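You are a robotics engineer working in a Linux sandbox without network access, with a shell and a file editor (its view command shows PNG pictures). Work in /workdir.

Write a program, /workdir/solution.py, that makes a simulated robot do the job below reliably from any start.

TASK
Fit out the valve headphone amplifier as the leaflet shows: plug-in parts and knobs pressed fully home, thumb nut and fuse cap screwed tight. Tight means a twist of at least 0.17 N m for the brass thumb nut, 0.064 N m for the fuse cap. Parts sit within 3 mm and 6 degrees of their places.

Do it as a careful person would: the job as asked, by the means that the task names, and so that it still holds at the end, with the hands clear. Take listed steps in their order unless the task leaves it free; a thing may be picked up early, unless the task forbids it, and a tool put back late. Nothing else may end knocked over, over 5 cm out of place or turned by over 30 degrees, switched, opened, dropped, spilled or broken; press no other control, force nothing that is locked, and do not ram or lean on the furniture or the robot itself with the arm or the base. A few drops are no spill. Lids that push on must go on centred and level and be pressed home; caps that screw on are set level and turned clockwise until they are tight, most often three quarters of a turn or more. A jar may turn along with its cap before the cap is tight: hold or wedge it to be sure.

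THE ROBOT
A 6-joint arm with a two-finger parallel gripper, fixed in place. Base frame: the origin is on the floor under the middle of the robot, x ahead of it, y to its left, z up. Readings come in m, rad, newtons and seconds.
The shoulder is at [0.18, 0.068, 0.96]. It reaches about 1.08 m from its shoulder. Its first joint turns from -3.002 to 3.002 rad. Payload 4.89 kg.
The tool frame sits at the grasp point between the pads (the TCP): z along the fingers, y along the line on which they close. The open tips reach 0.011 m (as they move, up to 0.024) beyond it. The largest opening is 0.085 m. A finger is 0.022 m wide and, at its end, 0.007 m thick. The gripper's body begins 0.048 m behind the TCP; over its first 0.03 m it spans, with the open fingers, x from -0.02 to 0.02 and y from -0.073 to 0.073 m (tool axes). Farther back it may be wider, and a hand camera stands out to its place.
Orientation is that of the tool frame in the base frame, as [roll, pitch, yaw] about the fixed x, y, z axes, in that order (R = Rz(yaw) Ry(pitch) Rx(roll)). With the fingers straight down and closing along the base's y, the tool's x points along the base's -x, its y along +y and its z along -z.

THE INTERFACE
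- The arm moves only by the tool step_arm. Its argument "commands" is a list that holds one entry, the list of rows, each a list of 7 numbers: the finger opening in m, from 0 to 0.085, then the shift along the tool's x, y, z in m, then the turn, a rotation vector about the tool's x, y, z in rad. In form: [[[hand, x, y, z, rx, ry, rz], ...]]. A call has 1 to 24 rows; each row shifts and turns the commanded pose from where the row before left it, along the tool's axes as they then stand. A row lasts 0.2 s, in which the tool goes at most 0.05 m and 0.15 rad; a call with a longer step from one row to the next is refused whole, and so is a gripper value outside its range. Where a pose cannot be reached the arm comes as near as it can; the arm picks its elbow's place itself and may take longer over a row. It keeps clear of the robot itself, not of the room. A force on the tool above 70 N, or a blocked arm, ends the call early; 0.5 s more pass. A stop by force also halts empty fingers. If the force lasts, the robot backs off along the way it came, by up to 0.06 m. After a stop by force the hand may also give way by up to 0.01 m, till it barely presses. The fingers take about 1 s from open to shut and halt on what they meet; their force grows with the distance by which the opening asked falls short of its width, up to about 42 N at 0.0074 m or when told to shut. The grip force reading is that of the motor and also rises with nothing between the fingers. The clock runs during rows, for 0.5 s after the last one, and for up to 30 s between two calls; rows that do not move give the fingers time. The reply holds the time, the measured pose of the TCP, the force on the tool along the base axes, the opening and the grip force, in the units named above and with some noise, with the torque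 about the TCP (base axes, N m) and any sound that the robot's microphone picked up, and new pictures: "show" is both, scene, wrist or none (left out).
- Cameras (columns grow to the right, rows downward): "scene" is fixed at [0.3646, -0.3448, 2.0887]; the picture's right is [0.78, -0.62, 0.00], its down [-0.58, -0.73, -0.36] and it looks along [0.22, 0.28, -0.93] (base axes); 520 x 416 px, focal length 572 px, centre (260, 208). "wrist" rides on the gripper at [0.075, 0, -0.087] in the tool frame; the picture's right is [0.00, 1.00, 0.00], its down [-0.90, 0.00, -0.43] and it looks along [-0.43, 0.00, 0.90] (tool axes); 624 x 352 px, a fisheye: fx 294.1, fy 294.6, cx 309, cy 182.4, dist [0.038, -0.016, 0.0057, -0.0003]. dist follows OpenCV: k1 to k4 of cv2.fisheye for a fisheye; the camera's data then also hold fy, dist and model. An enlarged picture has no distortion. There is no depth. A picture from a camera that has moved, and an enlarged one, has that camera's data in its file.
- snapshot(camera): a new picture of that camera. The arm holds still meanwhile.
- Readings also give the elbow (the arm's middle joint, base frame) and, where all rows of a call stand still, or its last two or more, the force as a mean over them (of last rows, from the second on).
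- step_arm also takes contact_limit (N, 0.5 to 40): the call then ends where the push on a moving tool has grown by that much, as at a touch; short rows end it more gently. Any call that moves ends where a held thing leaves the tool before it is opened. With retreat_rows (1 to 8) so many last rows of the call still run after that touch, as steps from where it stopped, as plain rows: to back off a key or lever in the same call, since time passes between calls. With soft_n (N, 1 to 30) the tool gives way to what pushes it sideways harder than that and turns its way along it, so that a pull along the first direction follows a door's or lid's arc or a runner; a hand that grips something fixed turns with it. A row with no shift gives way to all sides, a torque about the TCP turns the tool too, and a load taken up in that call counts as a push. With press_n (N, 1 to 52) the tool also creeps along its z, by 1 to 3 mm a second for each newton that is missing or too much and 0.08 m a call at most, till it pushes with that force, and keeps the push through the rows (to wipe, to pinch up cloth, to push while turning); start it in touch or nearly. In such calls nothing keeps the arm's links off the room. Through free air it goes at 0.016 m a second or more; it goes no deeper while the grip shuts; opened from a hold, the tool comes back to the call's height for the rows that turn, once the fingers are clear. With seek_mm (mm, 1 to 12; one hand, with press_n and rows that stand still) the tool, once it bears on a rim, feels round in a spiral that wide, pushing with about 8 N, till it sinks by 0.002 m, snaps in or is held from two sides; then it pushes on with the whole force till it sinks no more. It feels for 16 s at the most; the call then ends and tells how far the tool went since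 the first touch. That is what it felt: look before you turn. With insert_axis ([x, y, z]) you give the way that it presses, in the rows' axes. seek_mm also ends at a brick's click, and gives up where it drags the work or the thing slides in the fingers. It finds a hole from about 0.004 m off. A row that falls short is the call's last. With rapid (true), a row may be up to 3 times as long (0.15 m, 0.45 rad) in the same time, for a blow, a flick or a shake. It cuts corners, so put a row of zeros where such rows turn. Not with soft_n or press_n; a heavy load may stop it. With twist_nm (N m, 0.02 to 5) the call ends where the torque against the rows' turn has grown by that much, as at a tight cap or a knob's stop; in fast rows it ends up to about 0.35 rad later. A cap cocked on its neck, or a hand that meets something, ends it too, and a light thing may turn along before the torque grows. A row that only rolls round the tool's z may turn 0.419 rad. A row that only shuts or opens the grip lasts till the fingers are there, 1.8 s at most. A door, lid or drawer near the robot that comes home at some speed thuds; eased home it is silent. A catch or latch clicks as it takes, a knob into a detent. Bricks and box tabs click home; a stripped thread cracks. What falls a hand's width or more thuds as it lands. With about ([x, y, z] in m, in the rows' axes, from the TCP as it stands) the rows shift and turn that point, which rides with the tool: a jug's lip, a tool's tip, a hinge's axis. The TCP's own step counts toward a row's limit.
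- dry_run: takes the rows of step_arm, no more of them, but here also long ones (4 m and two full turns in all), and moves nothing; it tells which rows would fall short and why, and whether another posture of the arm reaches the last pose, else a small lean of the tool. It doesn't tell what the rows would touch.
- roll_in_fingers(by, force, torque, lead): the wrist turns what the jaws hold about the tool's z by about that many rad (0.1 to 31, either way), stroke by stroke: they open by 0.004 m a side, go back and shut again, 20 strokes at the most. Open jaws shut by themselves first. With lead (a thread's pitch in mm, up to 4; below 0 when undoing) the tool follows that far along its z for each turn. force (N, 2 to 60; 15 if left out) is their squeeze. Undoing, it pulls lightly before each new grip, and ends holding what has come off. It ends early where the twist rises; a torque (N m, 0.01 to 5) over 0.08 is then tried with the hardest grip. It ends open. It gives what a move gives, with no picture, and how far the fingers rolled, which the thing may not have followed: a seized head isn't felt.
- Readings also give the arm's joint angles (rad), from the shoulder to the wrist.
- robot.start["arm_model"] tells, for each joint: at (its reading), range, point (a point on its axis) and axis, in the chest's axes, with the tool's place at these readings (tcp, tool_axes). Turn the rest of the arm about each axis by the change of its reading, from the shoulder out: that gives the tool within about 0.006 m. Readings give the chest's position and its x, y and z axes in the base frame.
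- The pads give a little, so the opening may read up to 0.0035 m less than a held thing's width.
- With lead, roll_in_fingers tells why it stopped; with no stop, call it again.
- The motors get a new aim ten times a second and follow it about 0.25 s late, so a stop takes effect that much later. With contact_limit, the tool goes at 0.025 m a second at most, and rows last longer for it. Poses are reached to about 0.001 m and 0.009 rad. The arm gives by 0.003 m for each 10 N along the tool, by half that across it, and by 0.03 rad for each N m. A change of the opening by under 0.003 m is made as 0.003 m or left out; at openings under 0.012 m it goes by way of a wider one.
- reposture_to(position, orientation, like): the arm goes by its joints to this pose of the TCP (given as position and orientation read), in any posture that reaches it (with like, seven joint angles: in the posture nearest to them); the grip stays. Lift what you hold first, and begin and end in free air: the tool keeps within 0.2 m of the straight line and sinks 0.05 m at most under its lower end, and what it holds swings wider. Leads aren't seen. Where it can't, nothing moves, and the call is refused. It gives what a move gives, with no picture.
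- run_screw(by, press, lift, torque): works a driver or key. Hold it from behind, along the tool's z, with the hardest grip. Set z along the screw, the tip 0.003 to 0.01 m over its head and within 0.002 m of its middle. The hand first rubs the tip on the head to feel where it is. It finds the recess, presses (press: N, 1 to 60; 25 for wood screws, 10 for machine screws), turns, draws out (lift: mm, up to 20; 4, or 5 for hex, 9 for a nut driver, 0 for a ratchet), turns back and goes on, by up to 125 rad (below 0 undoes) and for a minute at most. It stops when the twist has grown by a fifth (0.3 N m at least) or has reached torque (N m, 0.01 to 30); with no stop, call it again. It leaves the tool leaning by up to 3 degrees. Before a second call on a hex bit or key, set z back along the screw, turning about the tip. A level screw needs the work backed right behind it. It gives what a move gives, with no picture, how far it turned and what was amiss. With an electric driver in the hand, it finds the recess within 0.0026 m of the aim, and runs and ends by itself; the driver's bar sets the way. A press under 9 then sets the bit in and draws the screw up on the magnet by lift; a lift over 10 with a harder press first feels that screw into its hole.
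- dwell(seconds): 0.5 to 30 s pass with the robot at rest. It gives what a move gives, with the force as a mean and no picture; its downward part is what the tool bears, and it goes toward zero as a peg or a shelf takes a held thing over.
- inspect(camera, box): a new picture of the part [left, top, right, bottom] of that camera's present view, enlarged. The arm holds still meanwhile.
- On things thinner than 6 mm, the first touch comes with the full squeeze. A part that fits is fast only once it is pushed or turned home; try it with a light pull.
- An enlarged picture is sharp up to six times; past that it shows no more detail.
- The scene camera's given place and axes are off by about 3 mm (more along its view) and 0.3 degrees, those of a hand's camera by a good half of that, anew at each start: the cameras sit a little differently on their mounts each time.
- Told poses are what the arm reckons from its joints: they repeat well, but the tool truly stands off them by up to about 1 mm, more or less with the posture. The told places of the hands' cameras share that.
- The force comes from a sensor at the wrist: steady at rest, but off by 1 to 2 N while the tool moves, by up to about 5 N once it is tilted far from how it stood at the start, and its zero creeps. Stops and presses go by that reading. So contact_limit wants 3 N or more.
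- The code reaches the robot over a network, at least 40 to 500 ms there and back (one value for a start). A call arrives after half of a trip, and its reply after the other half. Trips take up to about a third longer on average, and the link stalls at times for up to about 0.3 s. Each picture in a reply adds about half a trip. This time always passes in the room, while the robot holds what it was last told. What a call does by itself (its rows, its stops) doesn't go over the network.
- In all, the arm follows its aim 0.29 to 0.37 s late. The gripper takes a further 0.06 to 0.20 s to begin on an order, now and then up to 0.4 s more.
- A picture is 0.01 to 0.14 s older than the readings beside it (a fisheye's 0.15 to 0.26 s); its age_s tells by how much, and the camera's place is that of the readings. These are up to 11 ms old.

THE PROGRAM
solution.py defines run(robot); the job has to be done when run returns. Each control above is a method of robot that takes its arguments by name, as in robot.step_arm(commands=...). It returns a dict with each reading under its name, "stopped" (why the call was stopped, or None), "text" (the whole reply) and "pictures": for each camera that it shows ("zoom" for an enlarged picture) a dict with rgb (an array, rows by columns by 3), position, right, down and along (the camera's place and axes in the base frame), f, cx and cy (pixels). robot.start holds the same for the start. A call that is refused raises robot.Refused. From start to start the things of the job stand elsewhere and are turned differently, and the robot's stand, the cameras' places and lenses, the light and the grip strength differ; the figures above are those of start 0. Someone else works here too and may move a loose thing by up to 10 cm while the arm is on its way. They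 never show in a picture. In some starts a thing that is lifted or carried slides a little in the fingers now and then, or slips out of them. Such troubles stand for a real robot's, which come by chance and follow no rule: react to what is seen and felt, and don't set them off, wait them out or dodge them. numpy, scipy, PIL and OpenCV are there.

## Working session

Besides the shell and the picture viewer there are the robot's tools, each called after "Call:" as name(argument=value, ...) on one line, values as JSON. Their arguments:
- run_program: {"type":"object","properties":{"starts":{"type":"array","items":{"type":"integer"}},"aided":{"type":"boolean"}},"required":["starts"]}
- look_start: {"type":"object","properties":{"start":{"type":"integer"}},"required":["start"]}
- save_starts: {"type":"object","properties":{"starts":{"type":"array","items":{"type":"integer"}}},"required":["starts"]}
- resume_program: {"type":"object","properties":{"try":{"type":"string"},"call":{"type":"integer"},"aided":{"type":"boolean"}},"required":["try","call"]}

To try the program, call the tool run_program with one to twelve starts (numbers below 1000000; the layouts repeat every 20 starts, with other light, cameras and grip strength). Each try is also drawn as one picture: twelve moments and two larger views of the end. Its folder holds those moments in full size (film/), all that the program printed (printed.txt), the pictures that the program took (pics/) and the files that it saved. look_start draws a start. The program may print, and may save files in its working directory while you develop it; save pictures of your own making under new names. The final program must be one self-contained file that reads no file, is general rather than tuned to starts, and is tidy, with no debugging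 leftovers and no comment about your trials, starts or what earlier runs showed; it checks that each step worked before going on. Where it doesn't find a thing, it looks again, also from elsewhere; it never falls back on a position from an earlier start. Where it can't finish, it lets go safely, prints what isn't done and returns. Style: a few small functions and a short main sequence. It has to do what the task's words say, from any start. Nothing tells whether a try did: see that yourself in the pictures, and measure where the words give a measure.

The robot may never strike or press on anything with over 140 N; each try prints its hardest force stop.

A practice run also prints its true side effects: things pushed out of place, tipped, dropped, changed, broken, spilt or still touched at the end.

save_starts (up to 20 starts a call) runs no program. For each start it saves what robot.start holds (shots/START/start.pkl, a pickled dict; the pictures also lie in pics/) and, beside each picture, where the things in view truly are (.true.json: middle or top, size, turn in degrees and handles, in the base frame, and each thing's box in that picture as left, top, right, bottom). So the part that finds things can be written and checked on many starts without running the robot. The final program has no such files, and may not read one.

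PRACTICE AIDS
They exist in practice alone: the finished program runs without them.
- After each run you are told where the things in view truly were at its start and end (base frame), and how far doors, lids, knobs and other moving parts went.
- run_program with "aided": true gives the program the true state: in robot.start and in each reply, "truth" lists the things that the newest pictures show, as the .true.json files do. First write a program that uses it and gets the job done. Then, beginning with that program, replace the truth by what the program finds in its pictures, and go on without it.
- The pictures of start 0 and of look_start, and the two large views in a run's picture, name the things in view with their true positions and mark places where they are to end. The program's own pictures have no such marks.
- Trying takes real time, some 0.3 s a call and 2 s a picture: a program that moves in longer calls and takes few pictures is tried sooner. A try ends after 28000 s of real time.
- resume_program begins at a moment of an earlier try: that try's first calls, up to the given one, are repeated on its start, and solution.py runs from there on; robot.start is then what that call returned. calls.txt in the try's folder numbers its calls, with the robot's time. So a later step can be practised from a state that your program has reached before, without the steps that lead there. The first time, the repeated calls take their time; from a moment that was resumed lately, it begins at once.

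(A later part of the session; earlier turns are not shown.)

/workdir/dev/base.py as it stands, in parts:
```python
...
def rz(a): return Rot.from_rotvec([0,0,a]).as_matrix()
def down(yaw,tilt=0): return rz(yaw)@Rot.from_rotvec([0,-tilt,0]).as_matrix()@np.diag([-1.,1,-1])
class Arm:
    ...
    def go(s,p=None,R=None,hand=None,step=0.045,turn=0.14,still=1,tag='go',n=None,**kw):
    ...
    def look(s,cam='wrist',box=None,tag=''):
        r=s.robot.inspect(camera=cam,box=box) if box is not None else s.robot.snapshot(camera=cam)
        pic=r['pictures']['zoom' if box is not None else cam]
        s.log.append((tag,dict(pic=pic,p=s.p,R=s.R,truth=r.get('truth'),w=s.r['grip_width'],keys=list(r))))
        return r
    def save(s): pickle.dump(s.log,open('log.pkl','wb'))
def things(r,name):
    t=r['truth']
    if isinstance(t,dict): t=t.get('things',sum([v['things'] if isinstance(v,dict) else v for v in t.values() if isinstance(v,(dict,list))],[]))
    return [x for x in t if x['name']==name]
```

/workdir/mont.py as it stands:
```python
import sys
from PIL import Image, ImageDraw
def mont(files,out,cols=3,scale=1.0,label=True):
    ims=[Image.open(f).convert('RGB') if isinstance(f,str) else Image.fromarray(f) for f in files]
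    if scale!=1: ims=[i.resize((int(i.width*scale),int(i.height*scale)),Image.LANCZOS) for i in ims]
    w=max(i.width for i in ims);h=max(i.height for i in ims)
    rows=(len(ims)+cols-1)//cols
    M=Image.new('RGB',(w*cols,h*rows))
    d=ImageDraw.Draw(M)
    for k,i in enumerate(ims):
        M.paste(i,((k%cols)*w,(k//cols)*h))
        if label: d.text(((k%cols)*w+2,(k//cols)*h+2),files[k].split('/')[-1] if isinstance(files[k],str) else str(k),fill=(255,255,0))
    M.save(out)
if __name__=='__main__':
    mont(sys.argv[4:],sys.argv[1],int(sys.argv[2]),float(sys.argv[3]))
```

View /tmp/a.png

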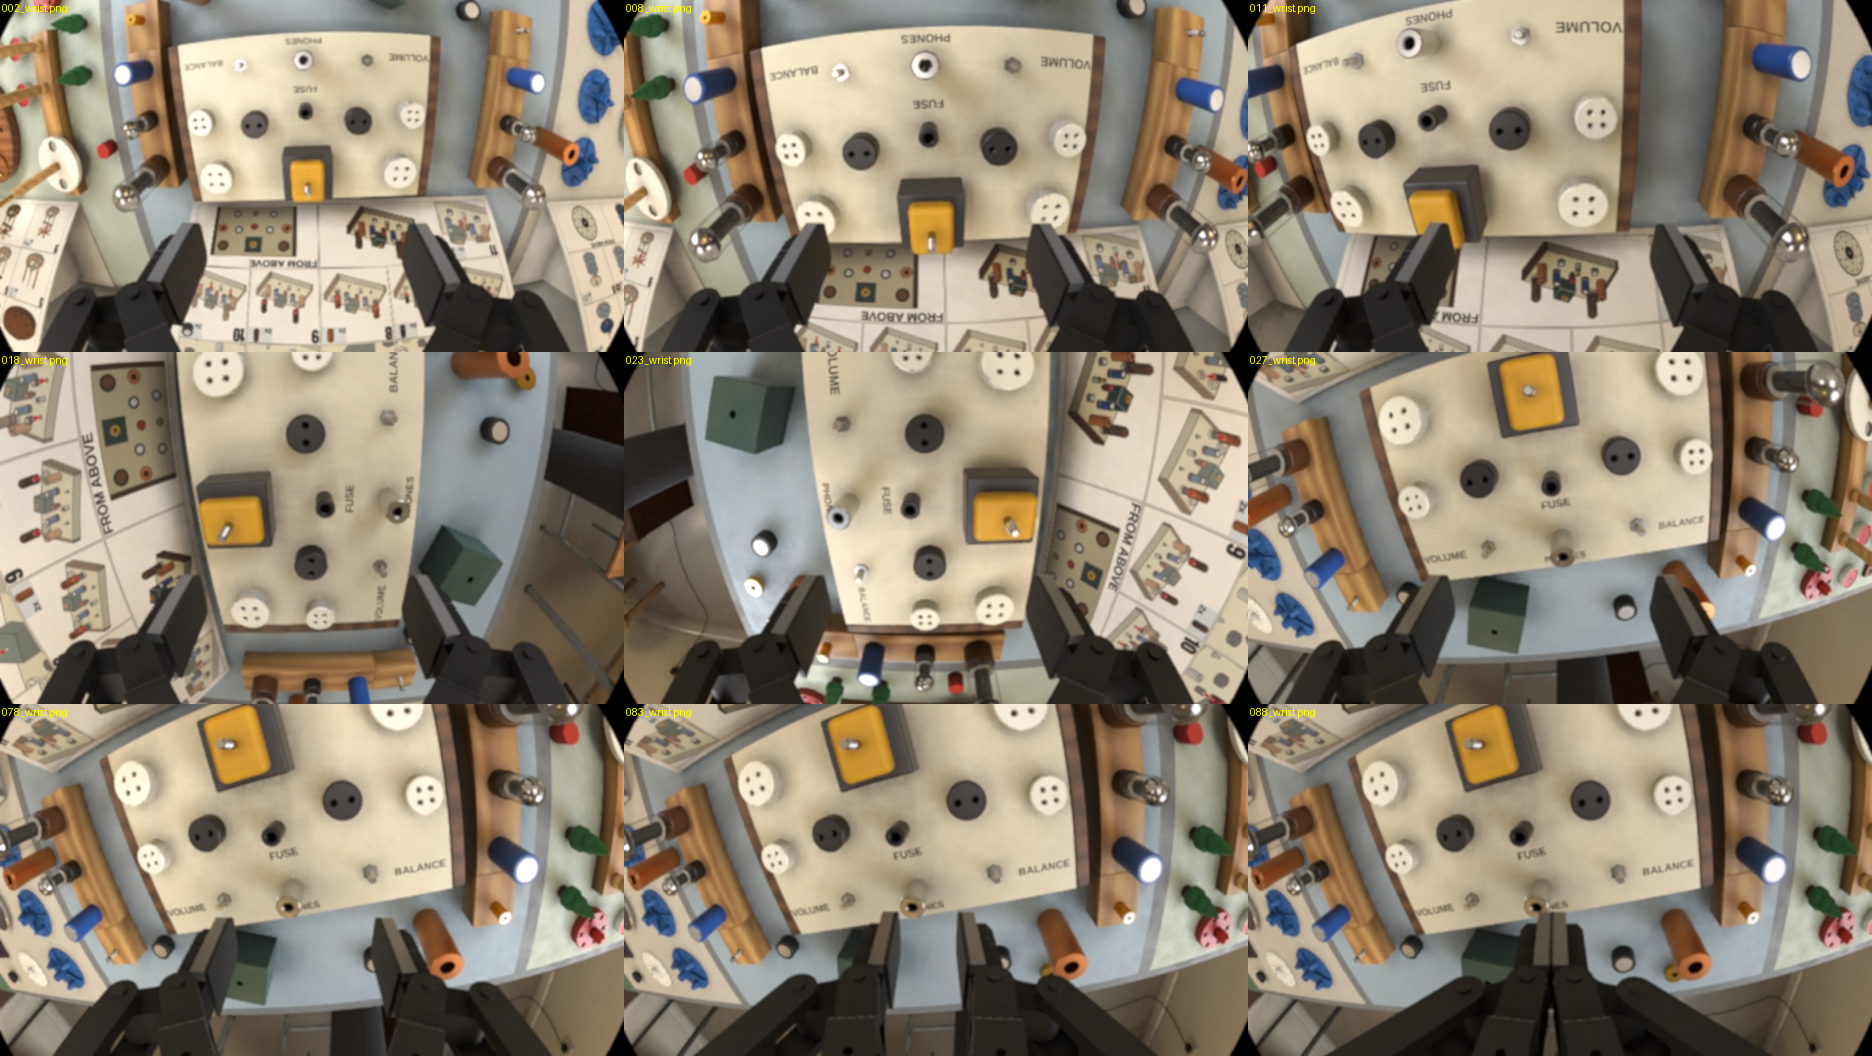

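View /tmp/b.png

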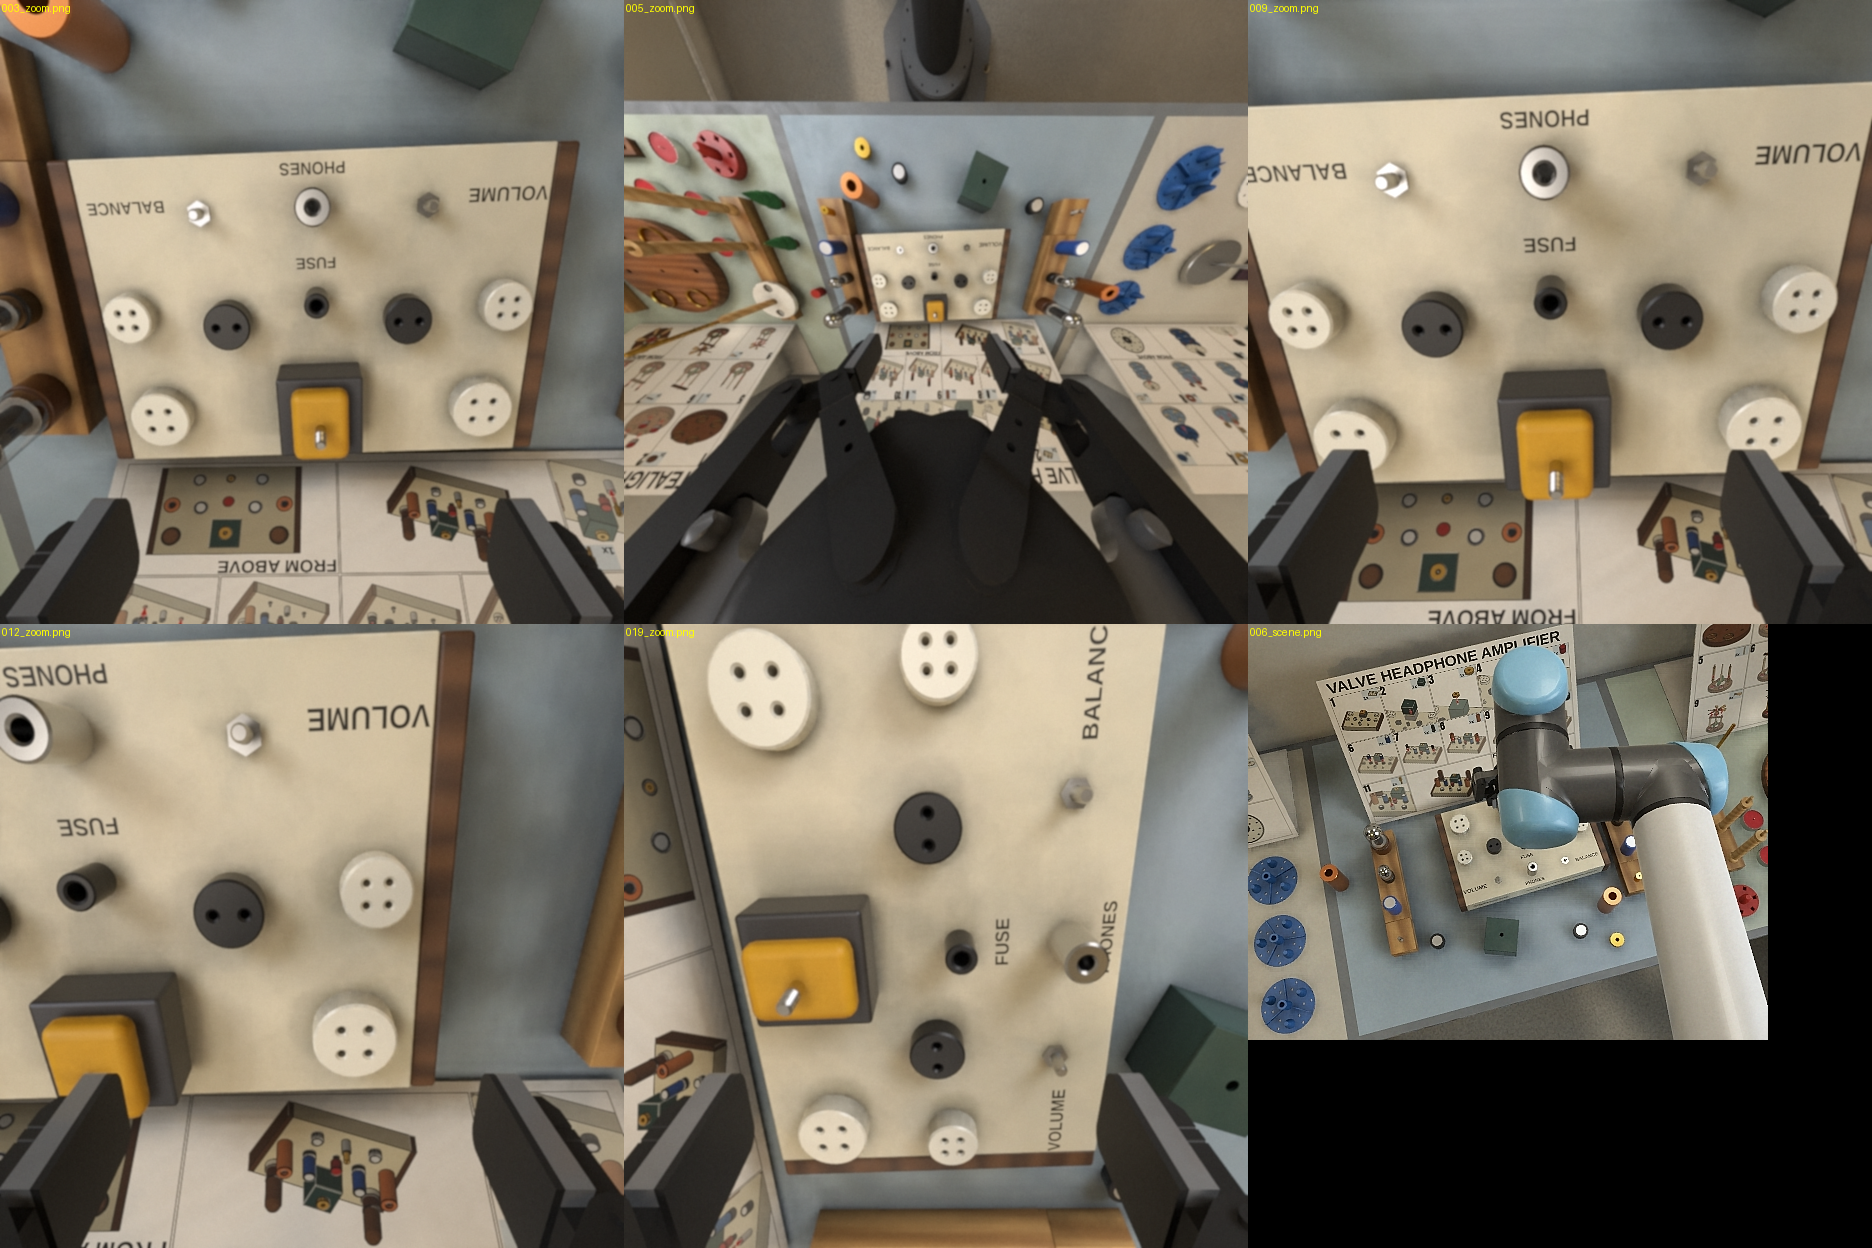

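View /workdir/runs/004_start4/film.png

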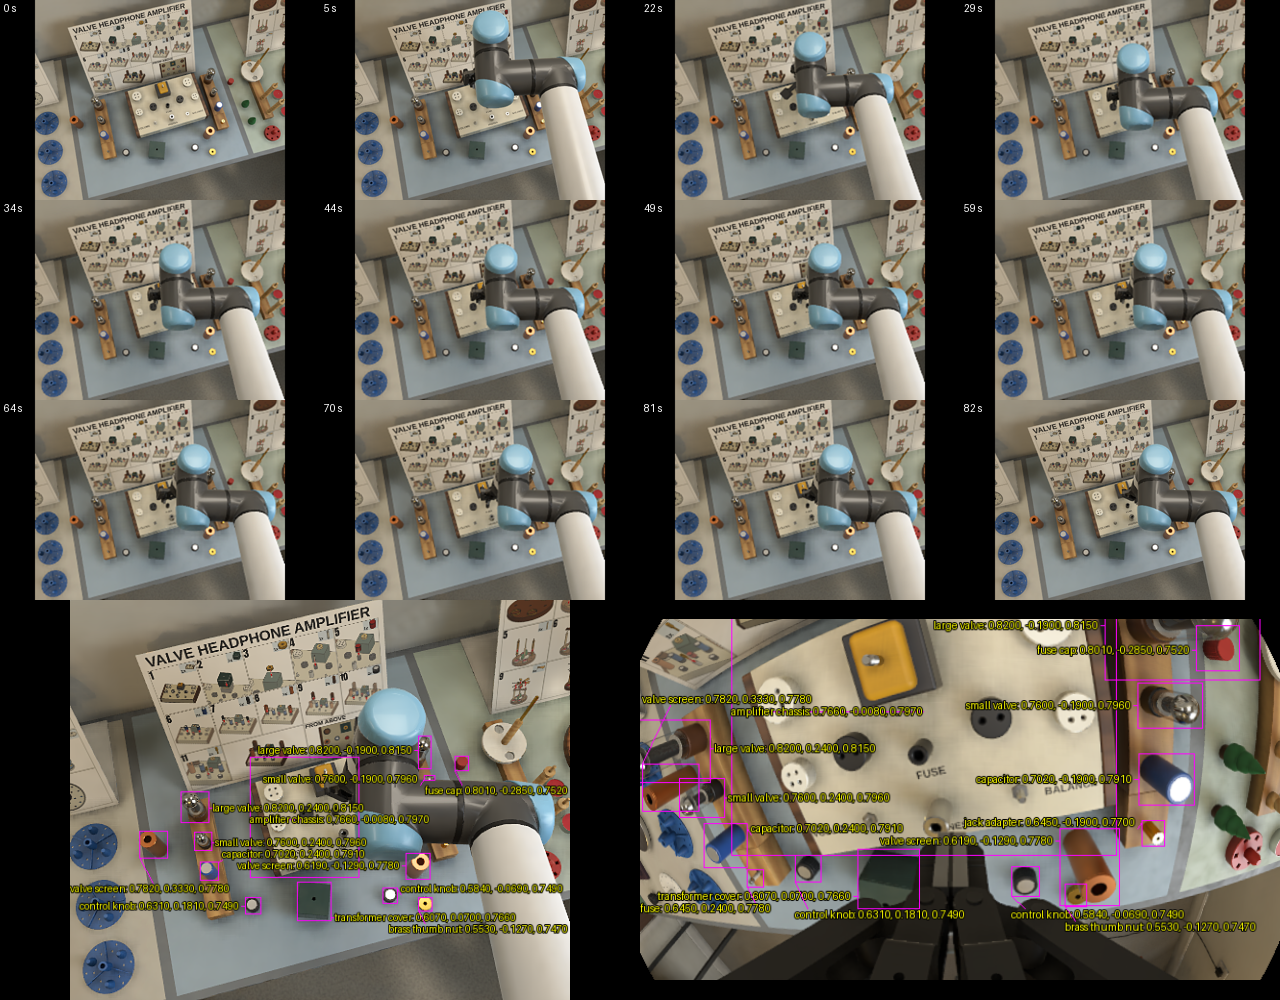

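```bash
cd /workdir; cat >> dev/base.py <<'EOF'
CAM=np.array([0.075,0,-0.087])
def fish(pic,P):
    q=np.array([pic['right'],pic['down'],pic['along']])@(np.asarray(P)-pic['position'])
    if 'dist' not in pic: return np.array([pic['cx']+pic['f']*q[0]/q[2],pic['cy']+pic['f']*q[1]/q[2]]),q[2]
    r=np.hypot(q[0],q[1]); th=np.arctan2(r,q[2]); k=pic['dist']
    d=th*(1+k[0]*th**2+k[1]*th**4+k[2]*th**6+k[3]*th**8)
    return np.array([pic['cx']+pic['f']*d*q[0]/r,pic['cy']+pic['fy']*d*q[1]/r]),np.linalg.norm(q)
def zoom(a,P,half,tag=''):
    w=dict(a.robot.start['pictures']['wrist']); r0=a.robot.start
    R0=Rot.from_euler('xyz',r0['orientation']).as_matrix(); D=a.R@R0.T
    for k in('right','down','along'): w[k]=D@w[k]
    w['position']=a.p+D@(w['position']-np.array(r0['position']))
    c,d=fish(w,P); h=half/d*w['f']
    box=[max(0,c[0]-h),max(0,c[1]-h),min(624,c[0]+h),min(352,c[1]+h)]
    try: return a.look(box=[int(round(b)) for b in box],tag=tag)
    except Exception as e: print('zoom failed',box,e)
def aim(P,yaw,tilt,dist,off=0.15):
    """tool pose whose camera looks at P from dist; P is off rad above the picture's middle"""
    R=down(yaw,tilt); ang=0.444-off
    return np.asarray(P)-R@(CAM+dist*np.array([-np.sin(ang),0,np.cos(ang)])),R
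EOF
cat > dev/e2.py <<'EOF'
def run(robot):
    a=Arm(robot)
    ch=things(robot.start,'amplifier chassis')[0]; c=np.array(ch['centre']); c[2]=0.79
    Rc=rz(np.radians(ch['yaw']))
    a.go([c[0],c[1],1.0],down(0))
    for yaw,tilt in [(0,0),(1.3,0),(2.4,0),(0.6,0.3),(0,0.55),(-0.6,0.3),(-1.3,0),(-2.3,0),(-1,0)]:
        p,R=aim(c,yaw,tilt,0.24); p[2]=max(p[2],0.9)
        a.go(p,R,still=3)
        zoom(a,c,0.15,'all')
        for u,v in [(-0.085,0.03),(0.085,0.03),(0,0.04),(0,-0.04)]:
            zoom(a,c+Rc@[u,v,0.01],0.055,'part')
    a.go([0.7,0,1.0],down(0))
    for name,P,half in [('lv',[0.82,0.24,0.81],0.06),('sv',[0.76,0.24,0.8],0.04),('cap',[0.702,0.24,0.79],0.04),('fuse',[0.645,0.24,0.775],0.035),('jack',[0.645,-0.19,0.775],0.035),
        ('cover',[0.607,0.07,0.766],0.05),('screen',[0.619,-0.129,0.778],0.05),('knob',[0.584,-0.069,0.749],0.025),('nut',[0.553,-0.127,0.747],0.025),('fcap',[0.801,-0.285,0.752],0.025)]:
        for yaw,tilt in [(0,0),(0.8,0.6),(-0.8,0.6)]:
            p,R=aim(P,yaw,tilt,0.25,0.35); p[2]=max(p[2],0.92)
            a.go(p,R,still=3); zoom(a,P,half,name)
    a.save()
EOF
cat dev/base.py dev/e2.py > solution.py
```

```text
(no output)
```

Call:
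run_program(starts=[4], aided=true)

```text
start 4: the program ran to its end; ended at 154 s after 116 calls; force stops 0; side effects: none; picture: runs/005_start4/film.png
truly, at the start (base frame, m): amplifier chassis middle [0.766, -0.008, 0.797], turned -88.0 degrees; valve screen middle [0.782, 0.333, 0.778], turned -170.0 degrees; valve screen middle [0.619, -0.129, 0.778], turned -108.0 degrees; transformer cover middle [0.607, 0.07, 0.766], turned -110.0 degrees; large valve middle [0.82, 0.24, 0.815], turned -90.0 degrees; small valve middle [0.76, 0.24, 0.796], turned -90.0 degrees; capacitor middle [0.702, 0.24, 0.791], turned -90.0 degrees; control knob middle [0.584, -0.069, 0.749], turned -128.0 degrees; large valve middle [0.82, -0.19, 0.815], turned -90.0 degrees; small valve middle [0.76, -0.19, 0.796], turned -90.0 degrees; capacitor middle [0.702, -0.19, 0.791], turned -90.0 degrees; control knob middle [0.631, 0.181, 0.749], turned 148.0 degrees; brass thumb nut middle [0.553, -0.127, 0.747], turned 38.0 degrees; fuse cap middle [0.801, -0.285, 0.752], turned 160.0 degrees; jack adapter middle [0.645, -0.19, 0.77], turned -90.0 degrees; peg tier middle [0.59, 0.455, 0.756], turned -90.0 degrees
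truly, at the end (base frame, m): amplifier chassis middle [0.766, -0.008, 0.797], turned -88.0 degrees; valve screen middle [0.782, 0.333, 0.778], turned -170.0 degrees; valve screen middle [0.619, -0.129, 0.778], turned -108.0 degrees; transformer cover middle [0.607, 0.07, 0.766], turned -110.0 degrees; large valve middle [0.82, 0.24, 0.815], turned -90.0 degrees; small valve middle [0.76, 0.24, 0.796], turned -90.0 degrees; capacitor middle [0.702, 0.24, 0.791], turned -90.0 degrees; control knob middle [0.584, -0.069, 0.749], turned -128.0 degrees; large valve middle [0.82, -0.19, 0.815], turned -90.0 degrees; small valve middle [0.76, -0.19, 0.796], turned -90.0 degrees; capacitor middle [0.702, -0.19, 0.791], turned -90.0 degrees; control knob middle [0.631, 0.181, 0.749], turned 148.0 degrees; brass thumb nut middle [0.553, -0.127, 0.747], turned 38.0 degrees; fuse cap middle [0.801, -0.285, 0.752], turned 160.0 degrees; jack adapter middle [0.645, -0.19, 0.77], turned -90.0 degrees; pillar middle [0.7, -0.375, 0.83], turned -90.0 degrees
t=102.7 p=[0.6583 0.0696 0.9288] err=[-0.2346 -0.4     0.9037] aerr=[ 0.0016  0.002  -0.0036] F=[0.3, 0.0, -0.2] M=[-0.01, 0.06, -0.01] w=0.0851 g=0.0 stop=None
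go: t=106.0 p=[0.5732 0.0348 0.9285] err=[ 0.2552 -0.1355 -0.2174] aerr=[-0.0003 -0.0004  0.0023] F=[1.4, 0.4, 0.1] M=[-0.03, 0.2, 0.03] w=0.0851 g=0.0 stop=None
go: t=110.1 p=[0.5726 0.1049 0.9289] err=[-0.3448 -0.1645  0.1826] aerr=[ 0.0009 -0.0009  0.0013] F=[0.3, 0.0, -1.4] M=[-0.11, -0.03, -0.1] w=0.0851 g=0.0 stop=None
go: t=113.4 p=[ 0.6698 -0.1289  0.9391] err=[-0.7346  0.1    -0.7963] aerr=[ 0.0056  0.002  -0.0056] F=[0.1, 0.5, -0.5] M=[-0.07, 0.04, -0.02] w=0.0851 g=0.0 stop=None
go: t=116.7 p=[ 0.5854 -0.1645  0.9415] err=[ 0.4552 -0.4355  0.7826] aerr=[-0.0038 -0.0039 -0.0011] F=[1.4, 0.6, -0.4] M=[-0.05, 0.16, 0.02] w=0.0851 g=0.1 stop=None
go: t=120.8 p=[ 0.5848 -0.094   0.9403] err=[-0.1448 -0.0645 -0.4174] aerr=[0.0005 0.0009 0.0092] F=[0.1, -0.1, -1.4] M=[-0.1, -0.05, -0.07] w=0.0851 g=0.1 stop=None
go: t=124.1 p=[ 0.6349 -0.0693  0.9195] err=[-0.6346 -0.3    -0.5   ] aerr=[ 0.0036  0.002  -0.0066] F=[-0.1, 0.2, -0.1] M=[-0.03, 0.03, 0.0] w=0.0851 g=0.0 stop=None
go: t=127.4 p=[ 0.5509 -0.104   0.9205] err=[0.9552 0.0645 0.5   ] aerr=[-0.0059 -0.0018 -0.0011] F=[1.2, 0.3, 0.1] M=[-0.05, 0.16, 0.02] w=0.0851 g=0.0 stop=None
go: t=131.5 p=[ 0.5495 -0.0342  0.9202] err=[-0.4448 -0.2645  0.2   ] aerr=[ 0.0054 -0.0012  0.0036] F=[-0.3, -0.6, -2.1] M=[-0.07, -0.15, -0.02] w=0.0851 g=0.1 stop=None
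go: t=134.8 p=[ 0.6037 -0.1266  0.9198] err=[-0.8346  0.4    -0.2   ] aerr=[-0.0016  0.004  -0.0016] F=[-0.1, 0.5, -0.3] M=[-0.08, -0.01, -0.01] w=0.0851 g=0.1 stop=None
go: t=138.2 p=[ 0.5196 -0.1624  0.92  ] err=[ 0.6552 -0.3355  0.    ] aerr=[-0.0051 -0.0038 -0.0017] F=[0.8, 0.6, -0.5] M=[-0.06, 0.09, -0.04] w=0.0851 g=0.1 stop=None
go: t=142.2 p=[ 0.5186 -0.0923  0.9208] err=[-0.3448 -0.3645  0.8   ] aerr=[-0.0009  0.0009  0.0055] F=[0.2, -0.4, -1.7] M=[-0.1, -0.07, -0.04] w=0.0851 g=0.1 stop=None
go: t=145.8 p=[ 0.8522 -0.2851  0.9175] err=[-0.3346 -0.1    -2.5   ] aerr=[ 0.0056  0.004  -0.0016] F=[-0.1, 0.6, -0.3] M=[-0.09, -0.02, -0.03] w=0.0851 g=0.0 stop=None
go: t=149.1 p=[ 0.7699 -0.3179  0.9235] err=[2.9552 2.1645 3.5   ] aerr=[-0.0169 -0.0064  0.0286] F=[8.9, 5.3, 4.1] M=[-0.49, 0.2, 0.69] w=0.0851 g=0.1 stop=None
go: t=153.2 p=[ 0.7661 -0.2522  0.9178] err=[-0.8448 -2.2645 -2.2   ] aerr=[ 0.0111  0.0087 -0.0267] F=[-0.1, -0.4, -1.8] M=[-0.08, -0.09, -0.04] w=0.0851 g=0.0 stop=None
```

```bash
cd /workdir; d=$(ls -d runs/* | tail -1); echo $d; cut -c1-130 $d/printed.txt | head -12; grep -c . $d/printed.txt; grep -v 'stop=None' $d/printed.txt; f=$(ls $d/pics/*zoom.png); echo "$f" | wc -l; python3 mont.py /tmp/a.png 5 0.62 $(echo "$f" | sed -n '1,5p;16,25p;31,35p');  python3 mont.py /tmp/b.png 6 0.52 $(echo "$f" | sed -n '46,75p')
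```

```text
runs/005_start4
go: t=3.1 p=[ 0.7664 -0.0079  1.    ] err=[0.4 0.1 0. ] aerr=[ 0.0006 -0.     -0.0016] F=[-0.6, 0.5, 0.1] M=[-0.06, -0.1, 0.0] w=0
go: t=4.9 p=[ 0.7716 -0.0077  0.9327] err=[ 0.1479  0.3    -0.0022] aerr=[ 0.0006 -0.002  -0.0016] F=[-0.1, 0.0, 0.3] M=[0.0, -0.0
go: t=9.9 p=[ 0.767  -0.0036  0.933 ] err=[-0.4584 -0.8534  0.2978] aerr=[0.0004 0.0015 0.0036] F=[0.2, -0.1, -0.3] M=[0.04, 0.04,
go: t=14.4 p=[ 0.763  -0.0035  0.9329] err=[1.0203 0.8173 0.1978] aerr=[-0.0012  0.0011 -0.0024] F=[0.2, 0.0, -0.3] M=[0.02, 0.06,
go: t=19.9 p=[ 0.7353 -0.0293  0.9276] err=[-0.1933 -0.4292 -0.3398] aerr=[-0.0021 -0.0063  0.0059] F=[1.3, 0.1, -0.1] M=[-0.01, 0
go: t=23.8 p=[ 0.6963 -0.0076  0.9152] err=[0.2406 0.4    0.6932] aerr=[ 0.0014  0.006  -0.0028] F=[1.1, -0.7, -0.9] M=[0.05, 0.07
go: t=27.8 p=[0.7348 0.0128 0.928 ] err=[-0.6933 -0.0708  0.0602] aerr=[-0.004   0.0003  0.0013] F=[0.3, -0.4, -0.7] M=[0.02, 0.01
go: t=31.9 p=[ 0.7679 -0.0139  0.9323] err=[ 0.4416 -0.6466 -0.4022] aerr=[ 0.0025  0.0023 -0.0016] F=[-0.2, 0.1, -0.2] M=[-0.01, 
go: t=36.4 p=[ 0.7624 -0.0113  0.9323] err=[ 0.0326  0.7657 -0.4022] aerr=[0.0054 0.     0.0044] F=[-0.2, -0.2, -0.4] M=[0.06, -0.
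go: t=41.3 p=[ 0.7689 -0.0132  0.9324] err=[-0.0458 -0.6122 -0.3022] aerr=[-0.0008 -0.0024 -0.0066] F=[-0.2, 0.2, -0.3] M=[-0.01, 
go: t=45.6 p=[0.6997 0.0004 1.0001] err=[-0.3  0.4  0.1] aerr=[-0.0006 -0.      0.0036] F=[0.6, -0.2, -0.2] M=[0.05, 0.09, 0.0] w=
go: t=48.5 p=[0.8717 0.2395 0.972 ] err=[ 0.1654 -0.5     0.1037] aerr=[-0.0006 -0.      0.0016] F=[0.0, -0.3, 0.0] M=[0.07, -0.01
41
75
```

View /tmp/a.png

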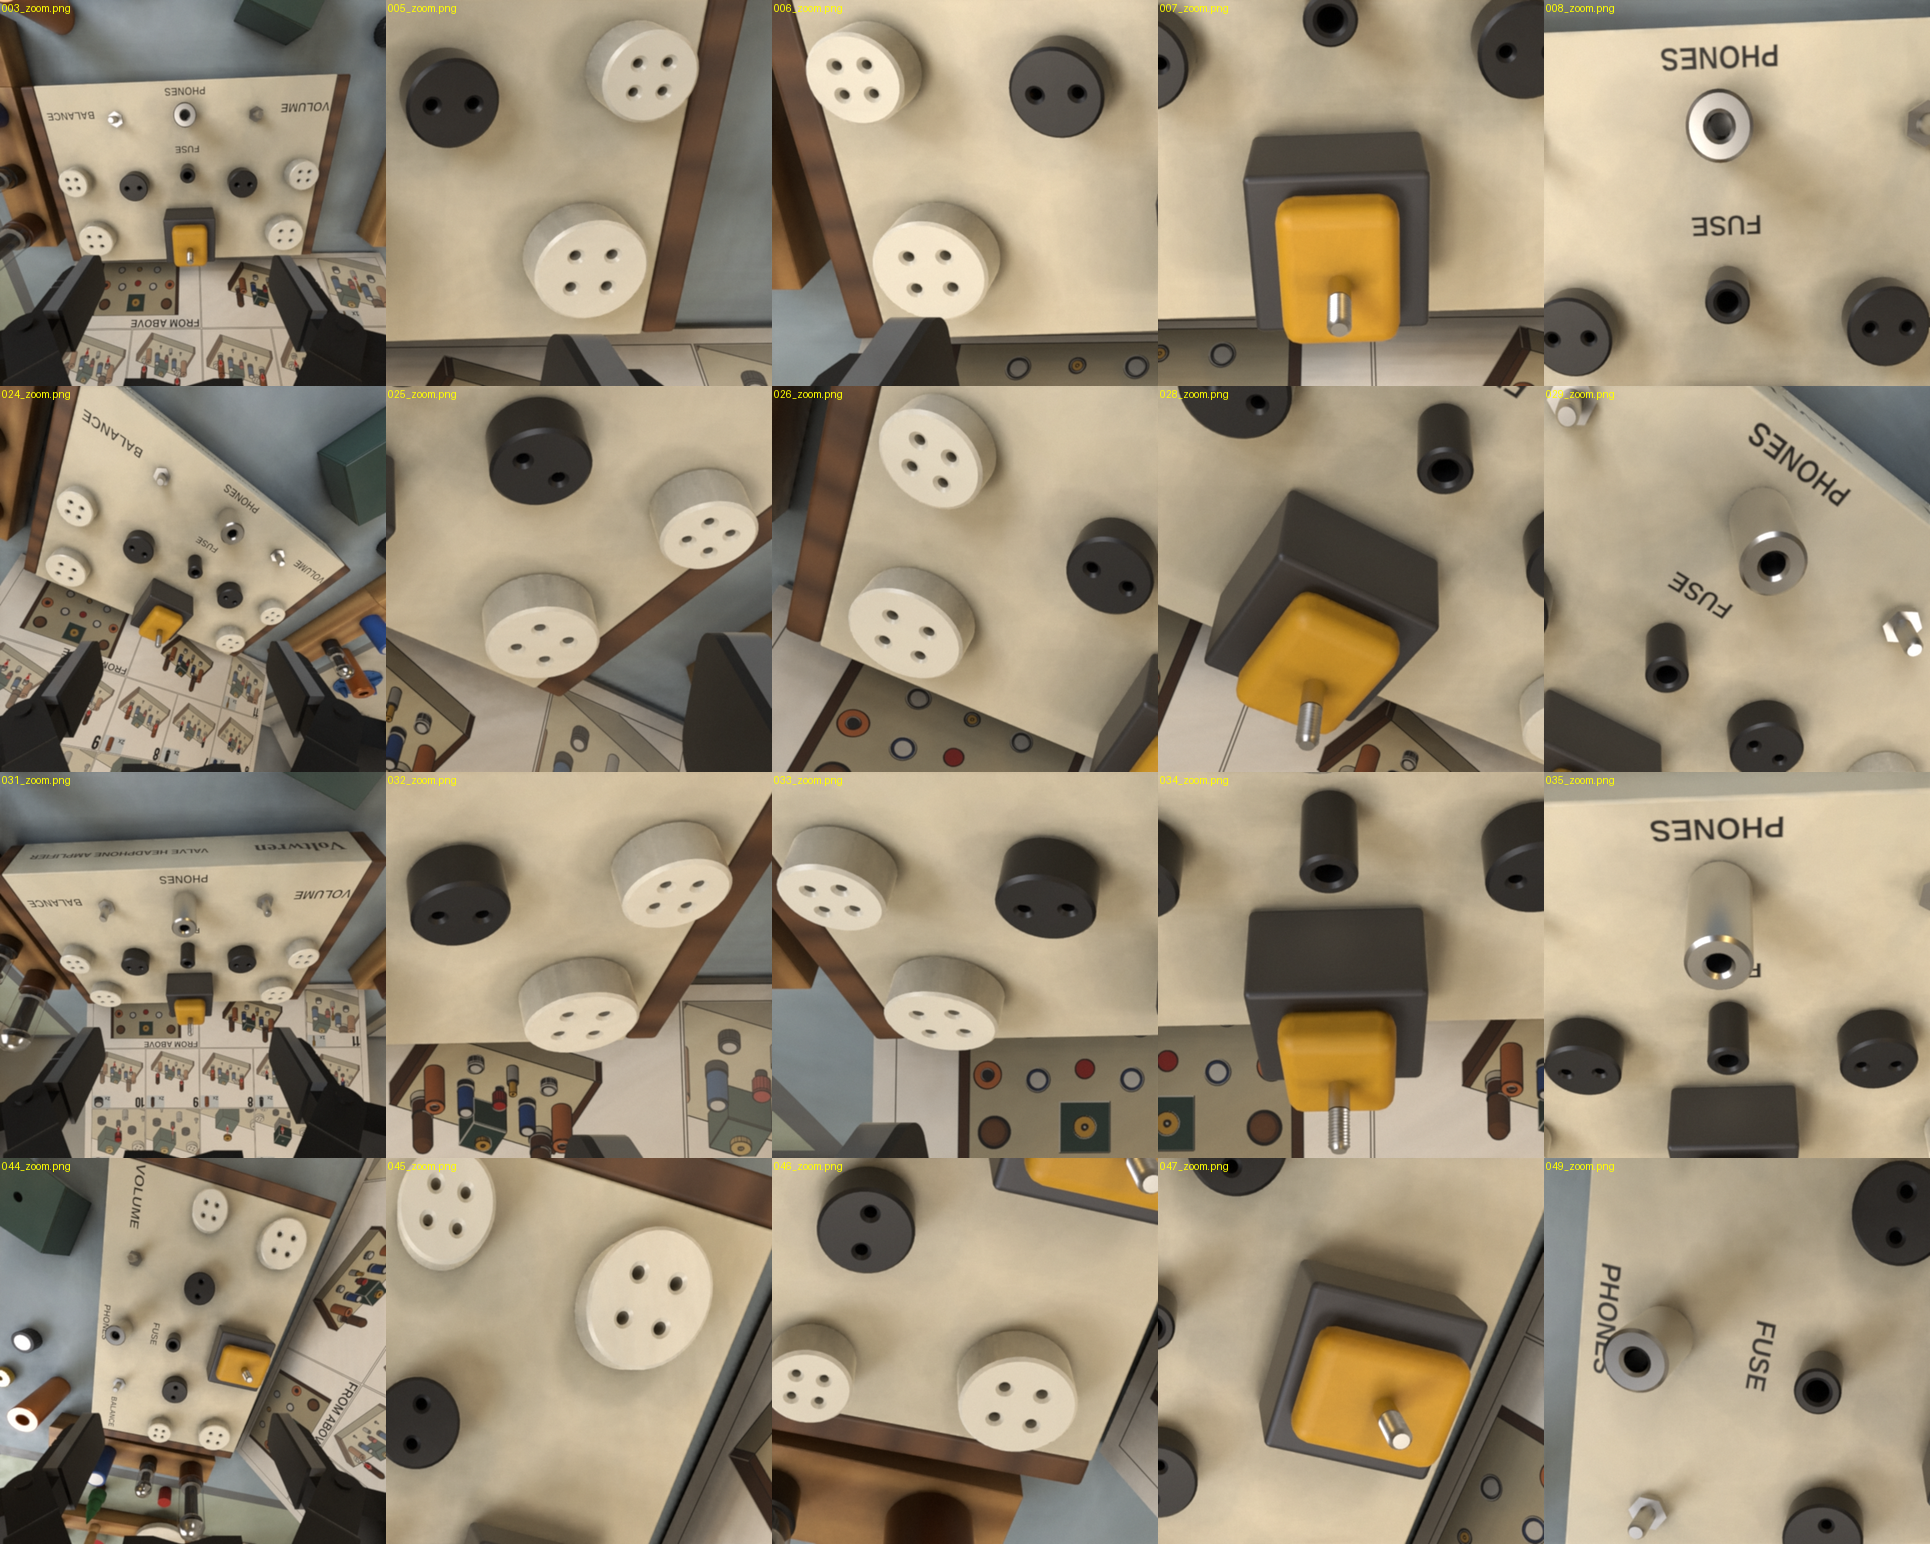

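View /tmp/b.png

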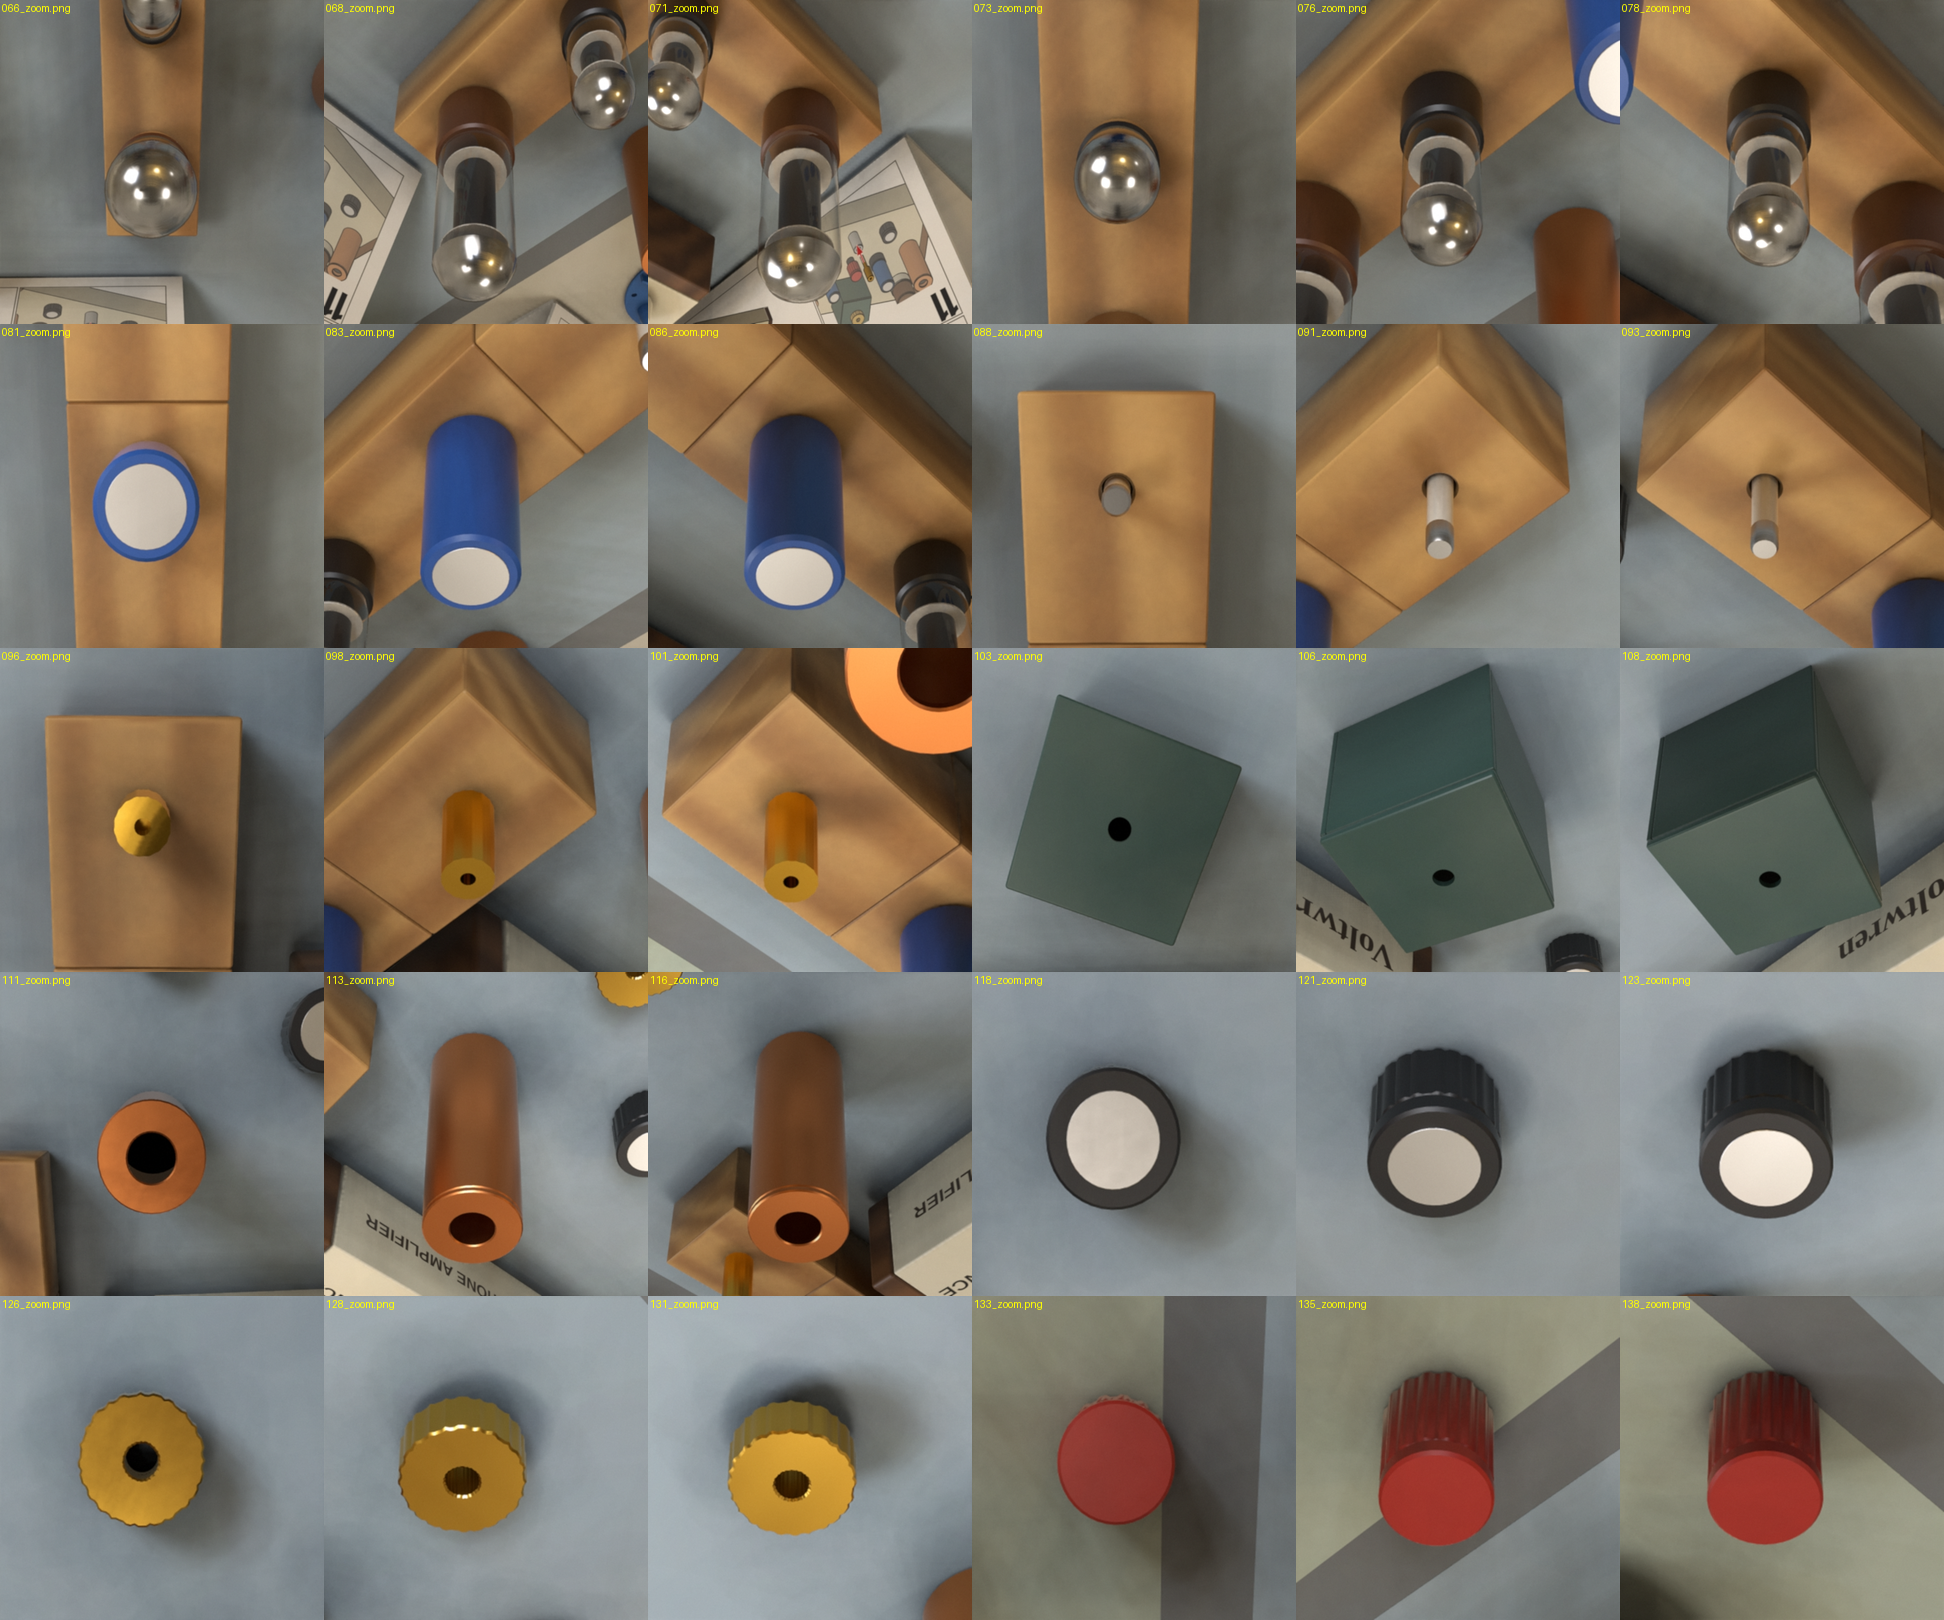

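```bash
cd /workdir; cat > dev/meas.py <<'EOF'
import numpy as np, pickle, cv2, sys
from scipy.spatial.transform import Rotation as Rot
from scipy.optimize import least_squares
from scipy.ndimage import map_coordinates
sys.path.insert(0,'/workdir'); from mont import mont
np.set_printoptions(precision=3,suppress=True,linewidth=200)
def rz(a): return Rot.from_rotvec([0,0,a]).as_matrix()
class V:
    def __init__(s,e):
        p=e['pic']; s.rgb=p['rgb']; s.img=cv2.GaussianBlur(np.sqrt(p['rgb'].astype(np.float32)*255),(0,0),1.0)
        s.pos0=np.array(p['position']); A=np.array([p['right'],p['down'],p['along']]); s.A0=Rot.from_matrix(A).as_matrix()
        s.f=p['f']; s.c=np.array([p['cx'],p['cy']])-0.5; s.e=e; s.cal(np.zeros(6))
    def cal(s,h):
        s.pos=s.pos0+s.A0.T@h[:3]; s.A=Rot.from_rotvec(h[3:]).as_matrix()@s.A0
    def proj(s,P):
        q=(P-s.pos)@s.A.T; return s.c+s.f*q[...,:2]/q[...,2:]
    def ray(s,uv):
        d=np.r_[(np.array(uv)-s.c)/s.f,1]@s.A; return d/np.linalg.norm(d)
    def rect(s,o,R,z,hu,hv,res):
        u,v=np.meshgrid(np.arange(-hu,hu,res),np.arange(hv,-hv,-res))
        P=o+np.stack([u,v,0*u],-1)@R.T; P[...,2]=z
        m=s.proj(P).astype(np.float32); return cv2.remap(s.rgb,m[...,0],m[...,1],cv2.INTER_LINEAR)
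    def search(s,P,T,rng):
        a=s.proj(P); t=s.proj(P+1e-4*T)-a; t/=np.linalg.norm(t,axis=1)[:,None]+1e-12; n=np.c_[t[:,1],-t[:,0]]
        k=np.arange(-rng-1,rng+1.01,0.5); g=(a[:,None]+k[None,:,None]*n[:,None]).astype(np.float32)
        prof=sum(cv2.remap(s.img,g[...,0]+np.float32(j)*t[:,None,0].astype(np.float32),g[...,1]+np.float32(j)*t[:,None,1].astype(np.float32),cv2.INTER_LINEAR) for j in(-1,0,1))/3
        d=np.linalg.norm(prof[:,2:]-prof[:,:-2],axis=2); kk=k[1:-1]
        i=np.argmax((d*np.exp(-0.5*(kk/rng)**2))[:,1:-1],1)+1; r=np.arange(len(a))
        l,m,h=d[r,i-1],d[r,i],d[r,i+1]; ok=(m>=l)&(m>=h)&(m>2.5)
        off=kk[i]+0.25*(l-h)/np.minimum(l-2*m+h,-1e-6)
        ok&=(a>rng+2).all(1)&(a<np.array(s.rgb.shape[1::-1])-rng-3).all(1)
        return a+off[:,None]*n,n,ok,m
def load(run,tags=None):
    return [V(e) for t,e in pickle.load(open(f'/workdir/runs/{run}/log.pkl','rb')) if 'pic' in e and 'dist' not in e['pic'] and (tags is None or t in tags)]
def ring(c,r,n=36):
    a=np.arange(n)*2*np.pi/n; e=np.c_[np.cos(a),np.sin(a),0*a]
    return np.array(c)+r*e,np.c_[-e[:,1],e[:,0],0*a]
def line(a,b,n=20):
    a=np.array(a,float);b=np.array(b,float); t=np.linspace(.08,.92,n)[:,None]
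    return a+t*(b-a),np.tile((b-a)/np.linalg.norm(b-a),(n,1))
EOF
cat > /tmp/r.py <<'EOF'
import sys; sys.path.insert(0,'/workdir/dev')
from meas import *
vs=load('005_start4',['all'])
o=np.array([0.766,-0.008,0]);R=rz(np.radians(-88))
ims=[]
for z in(0.78,0.795):
  for k in (0,1,4):
    im=vs[k].rect(o,R,z,0.16,0.11,0.0005)
    for g in range(-160,161,20):
        cv2.line(im,(320+2*g,0),(320+2*g,440),(0,0,255) if g else (255,0,0),1); cv2.line(im,(0,220+2*g),(640,220+2*g),(0,0,255) if g else (255,0,0),1)
    ims.append(im)
mont(ims,'/tmp/a.png',3)
EOF
python3 /tmp/r.py
```

```text
(no output)
```

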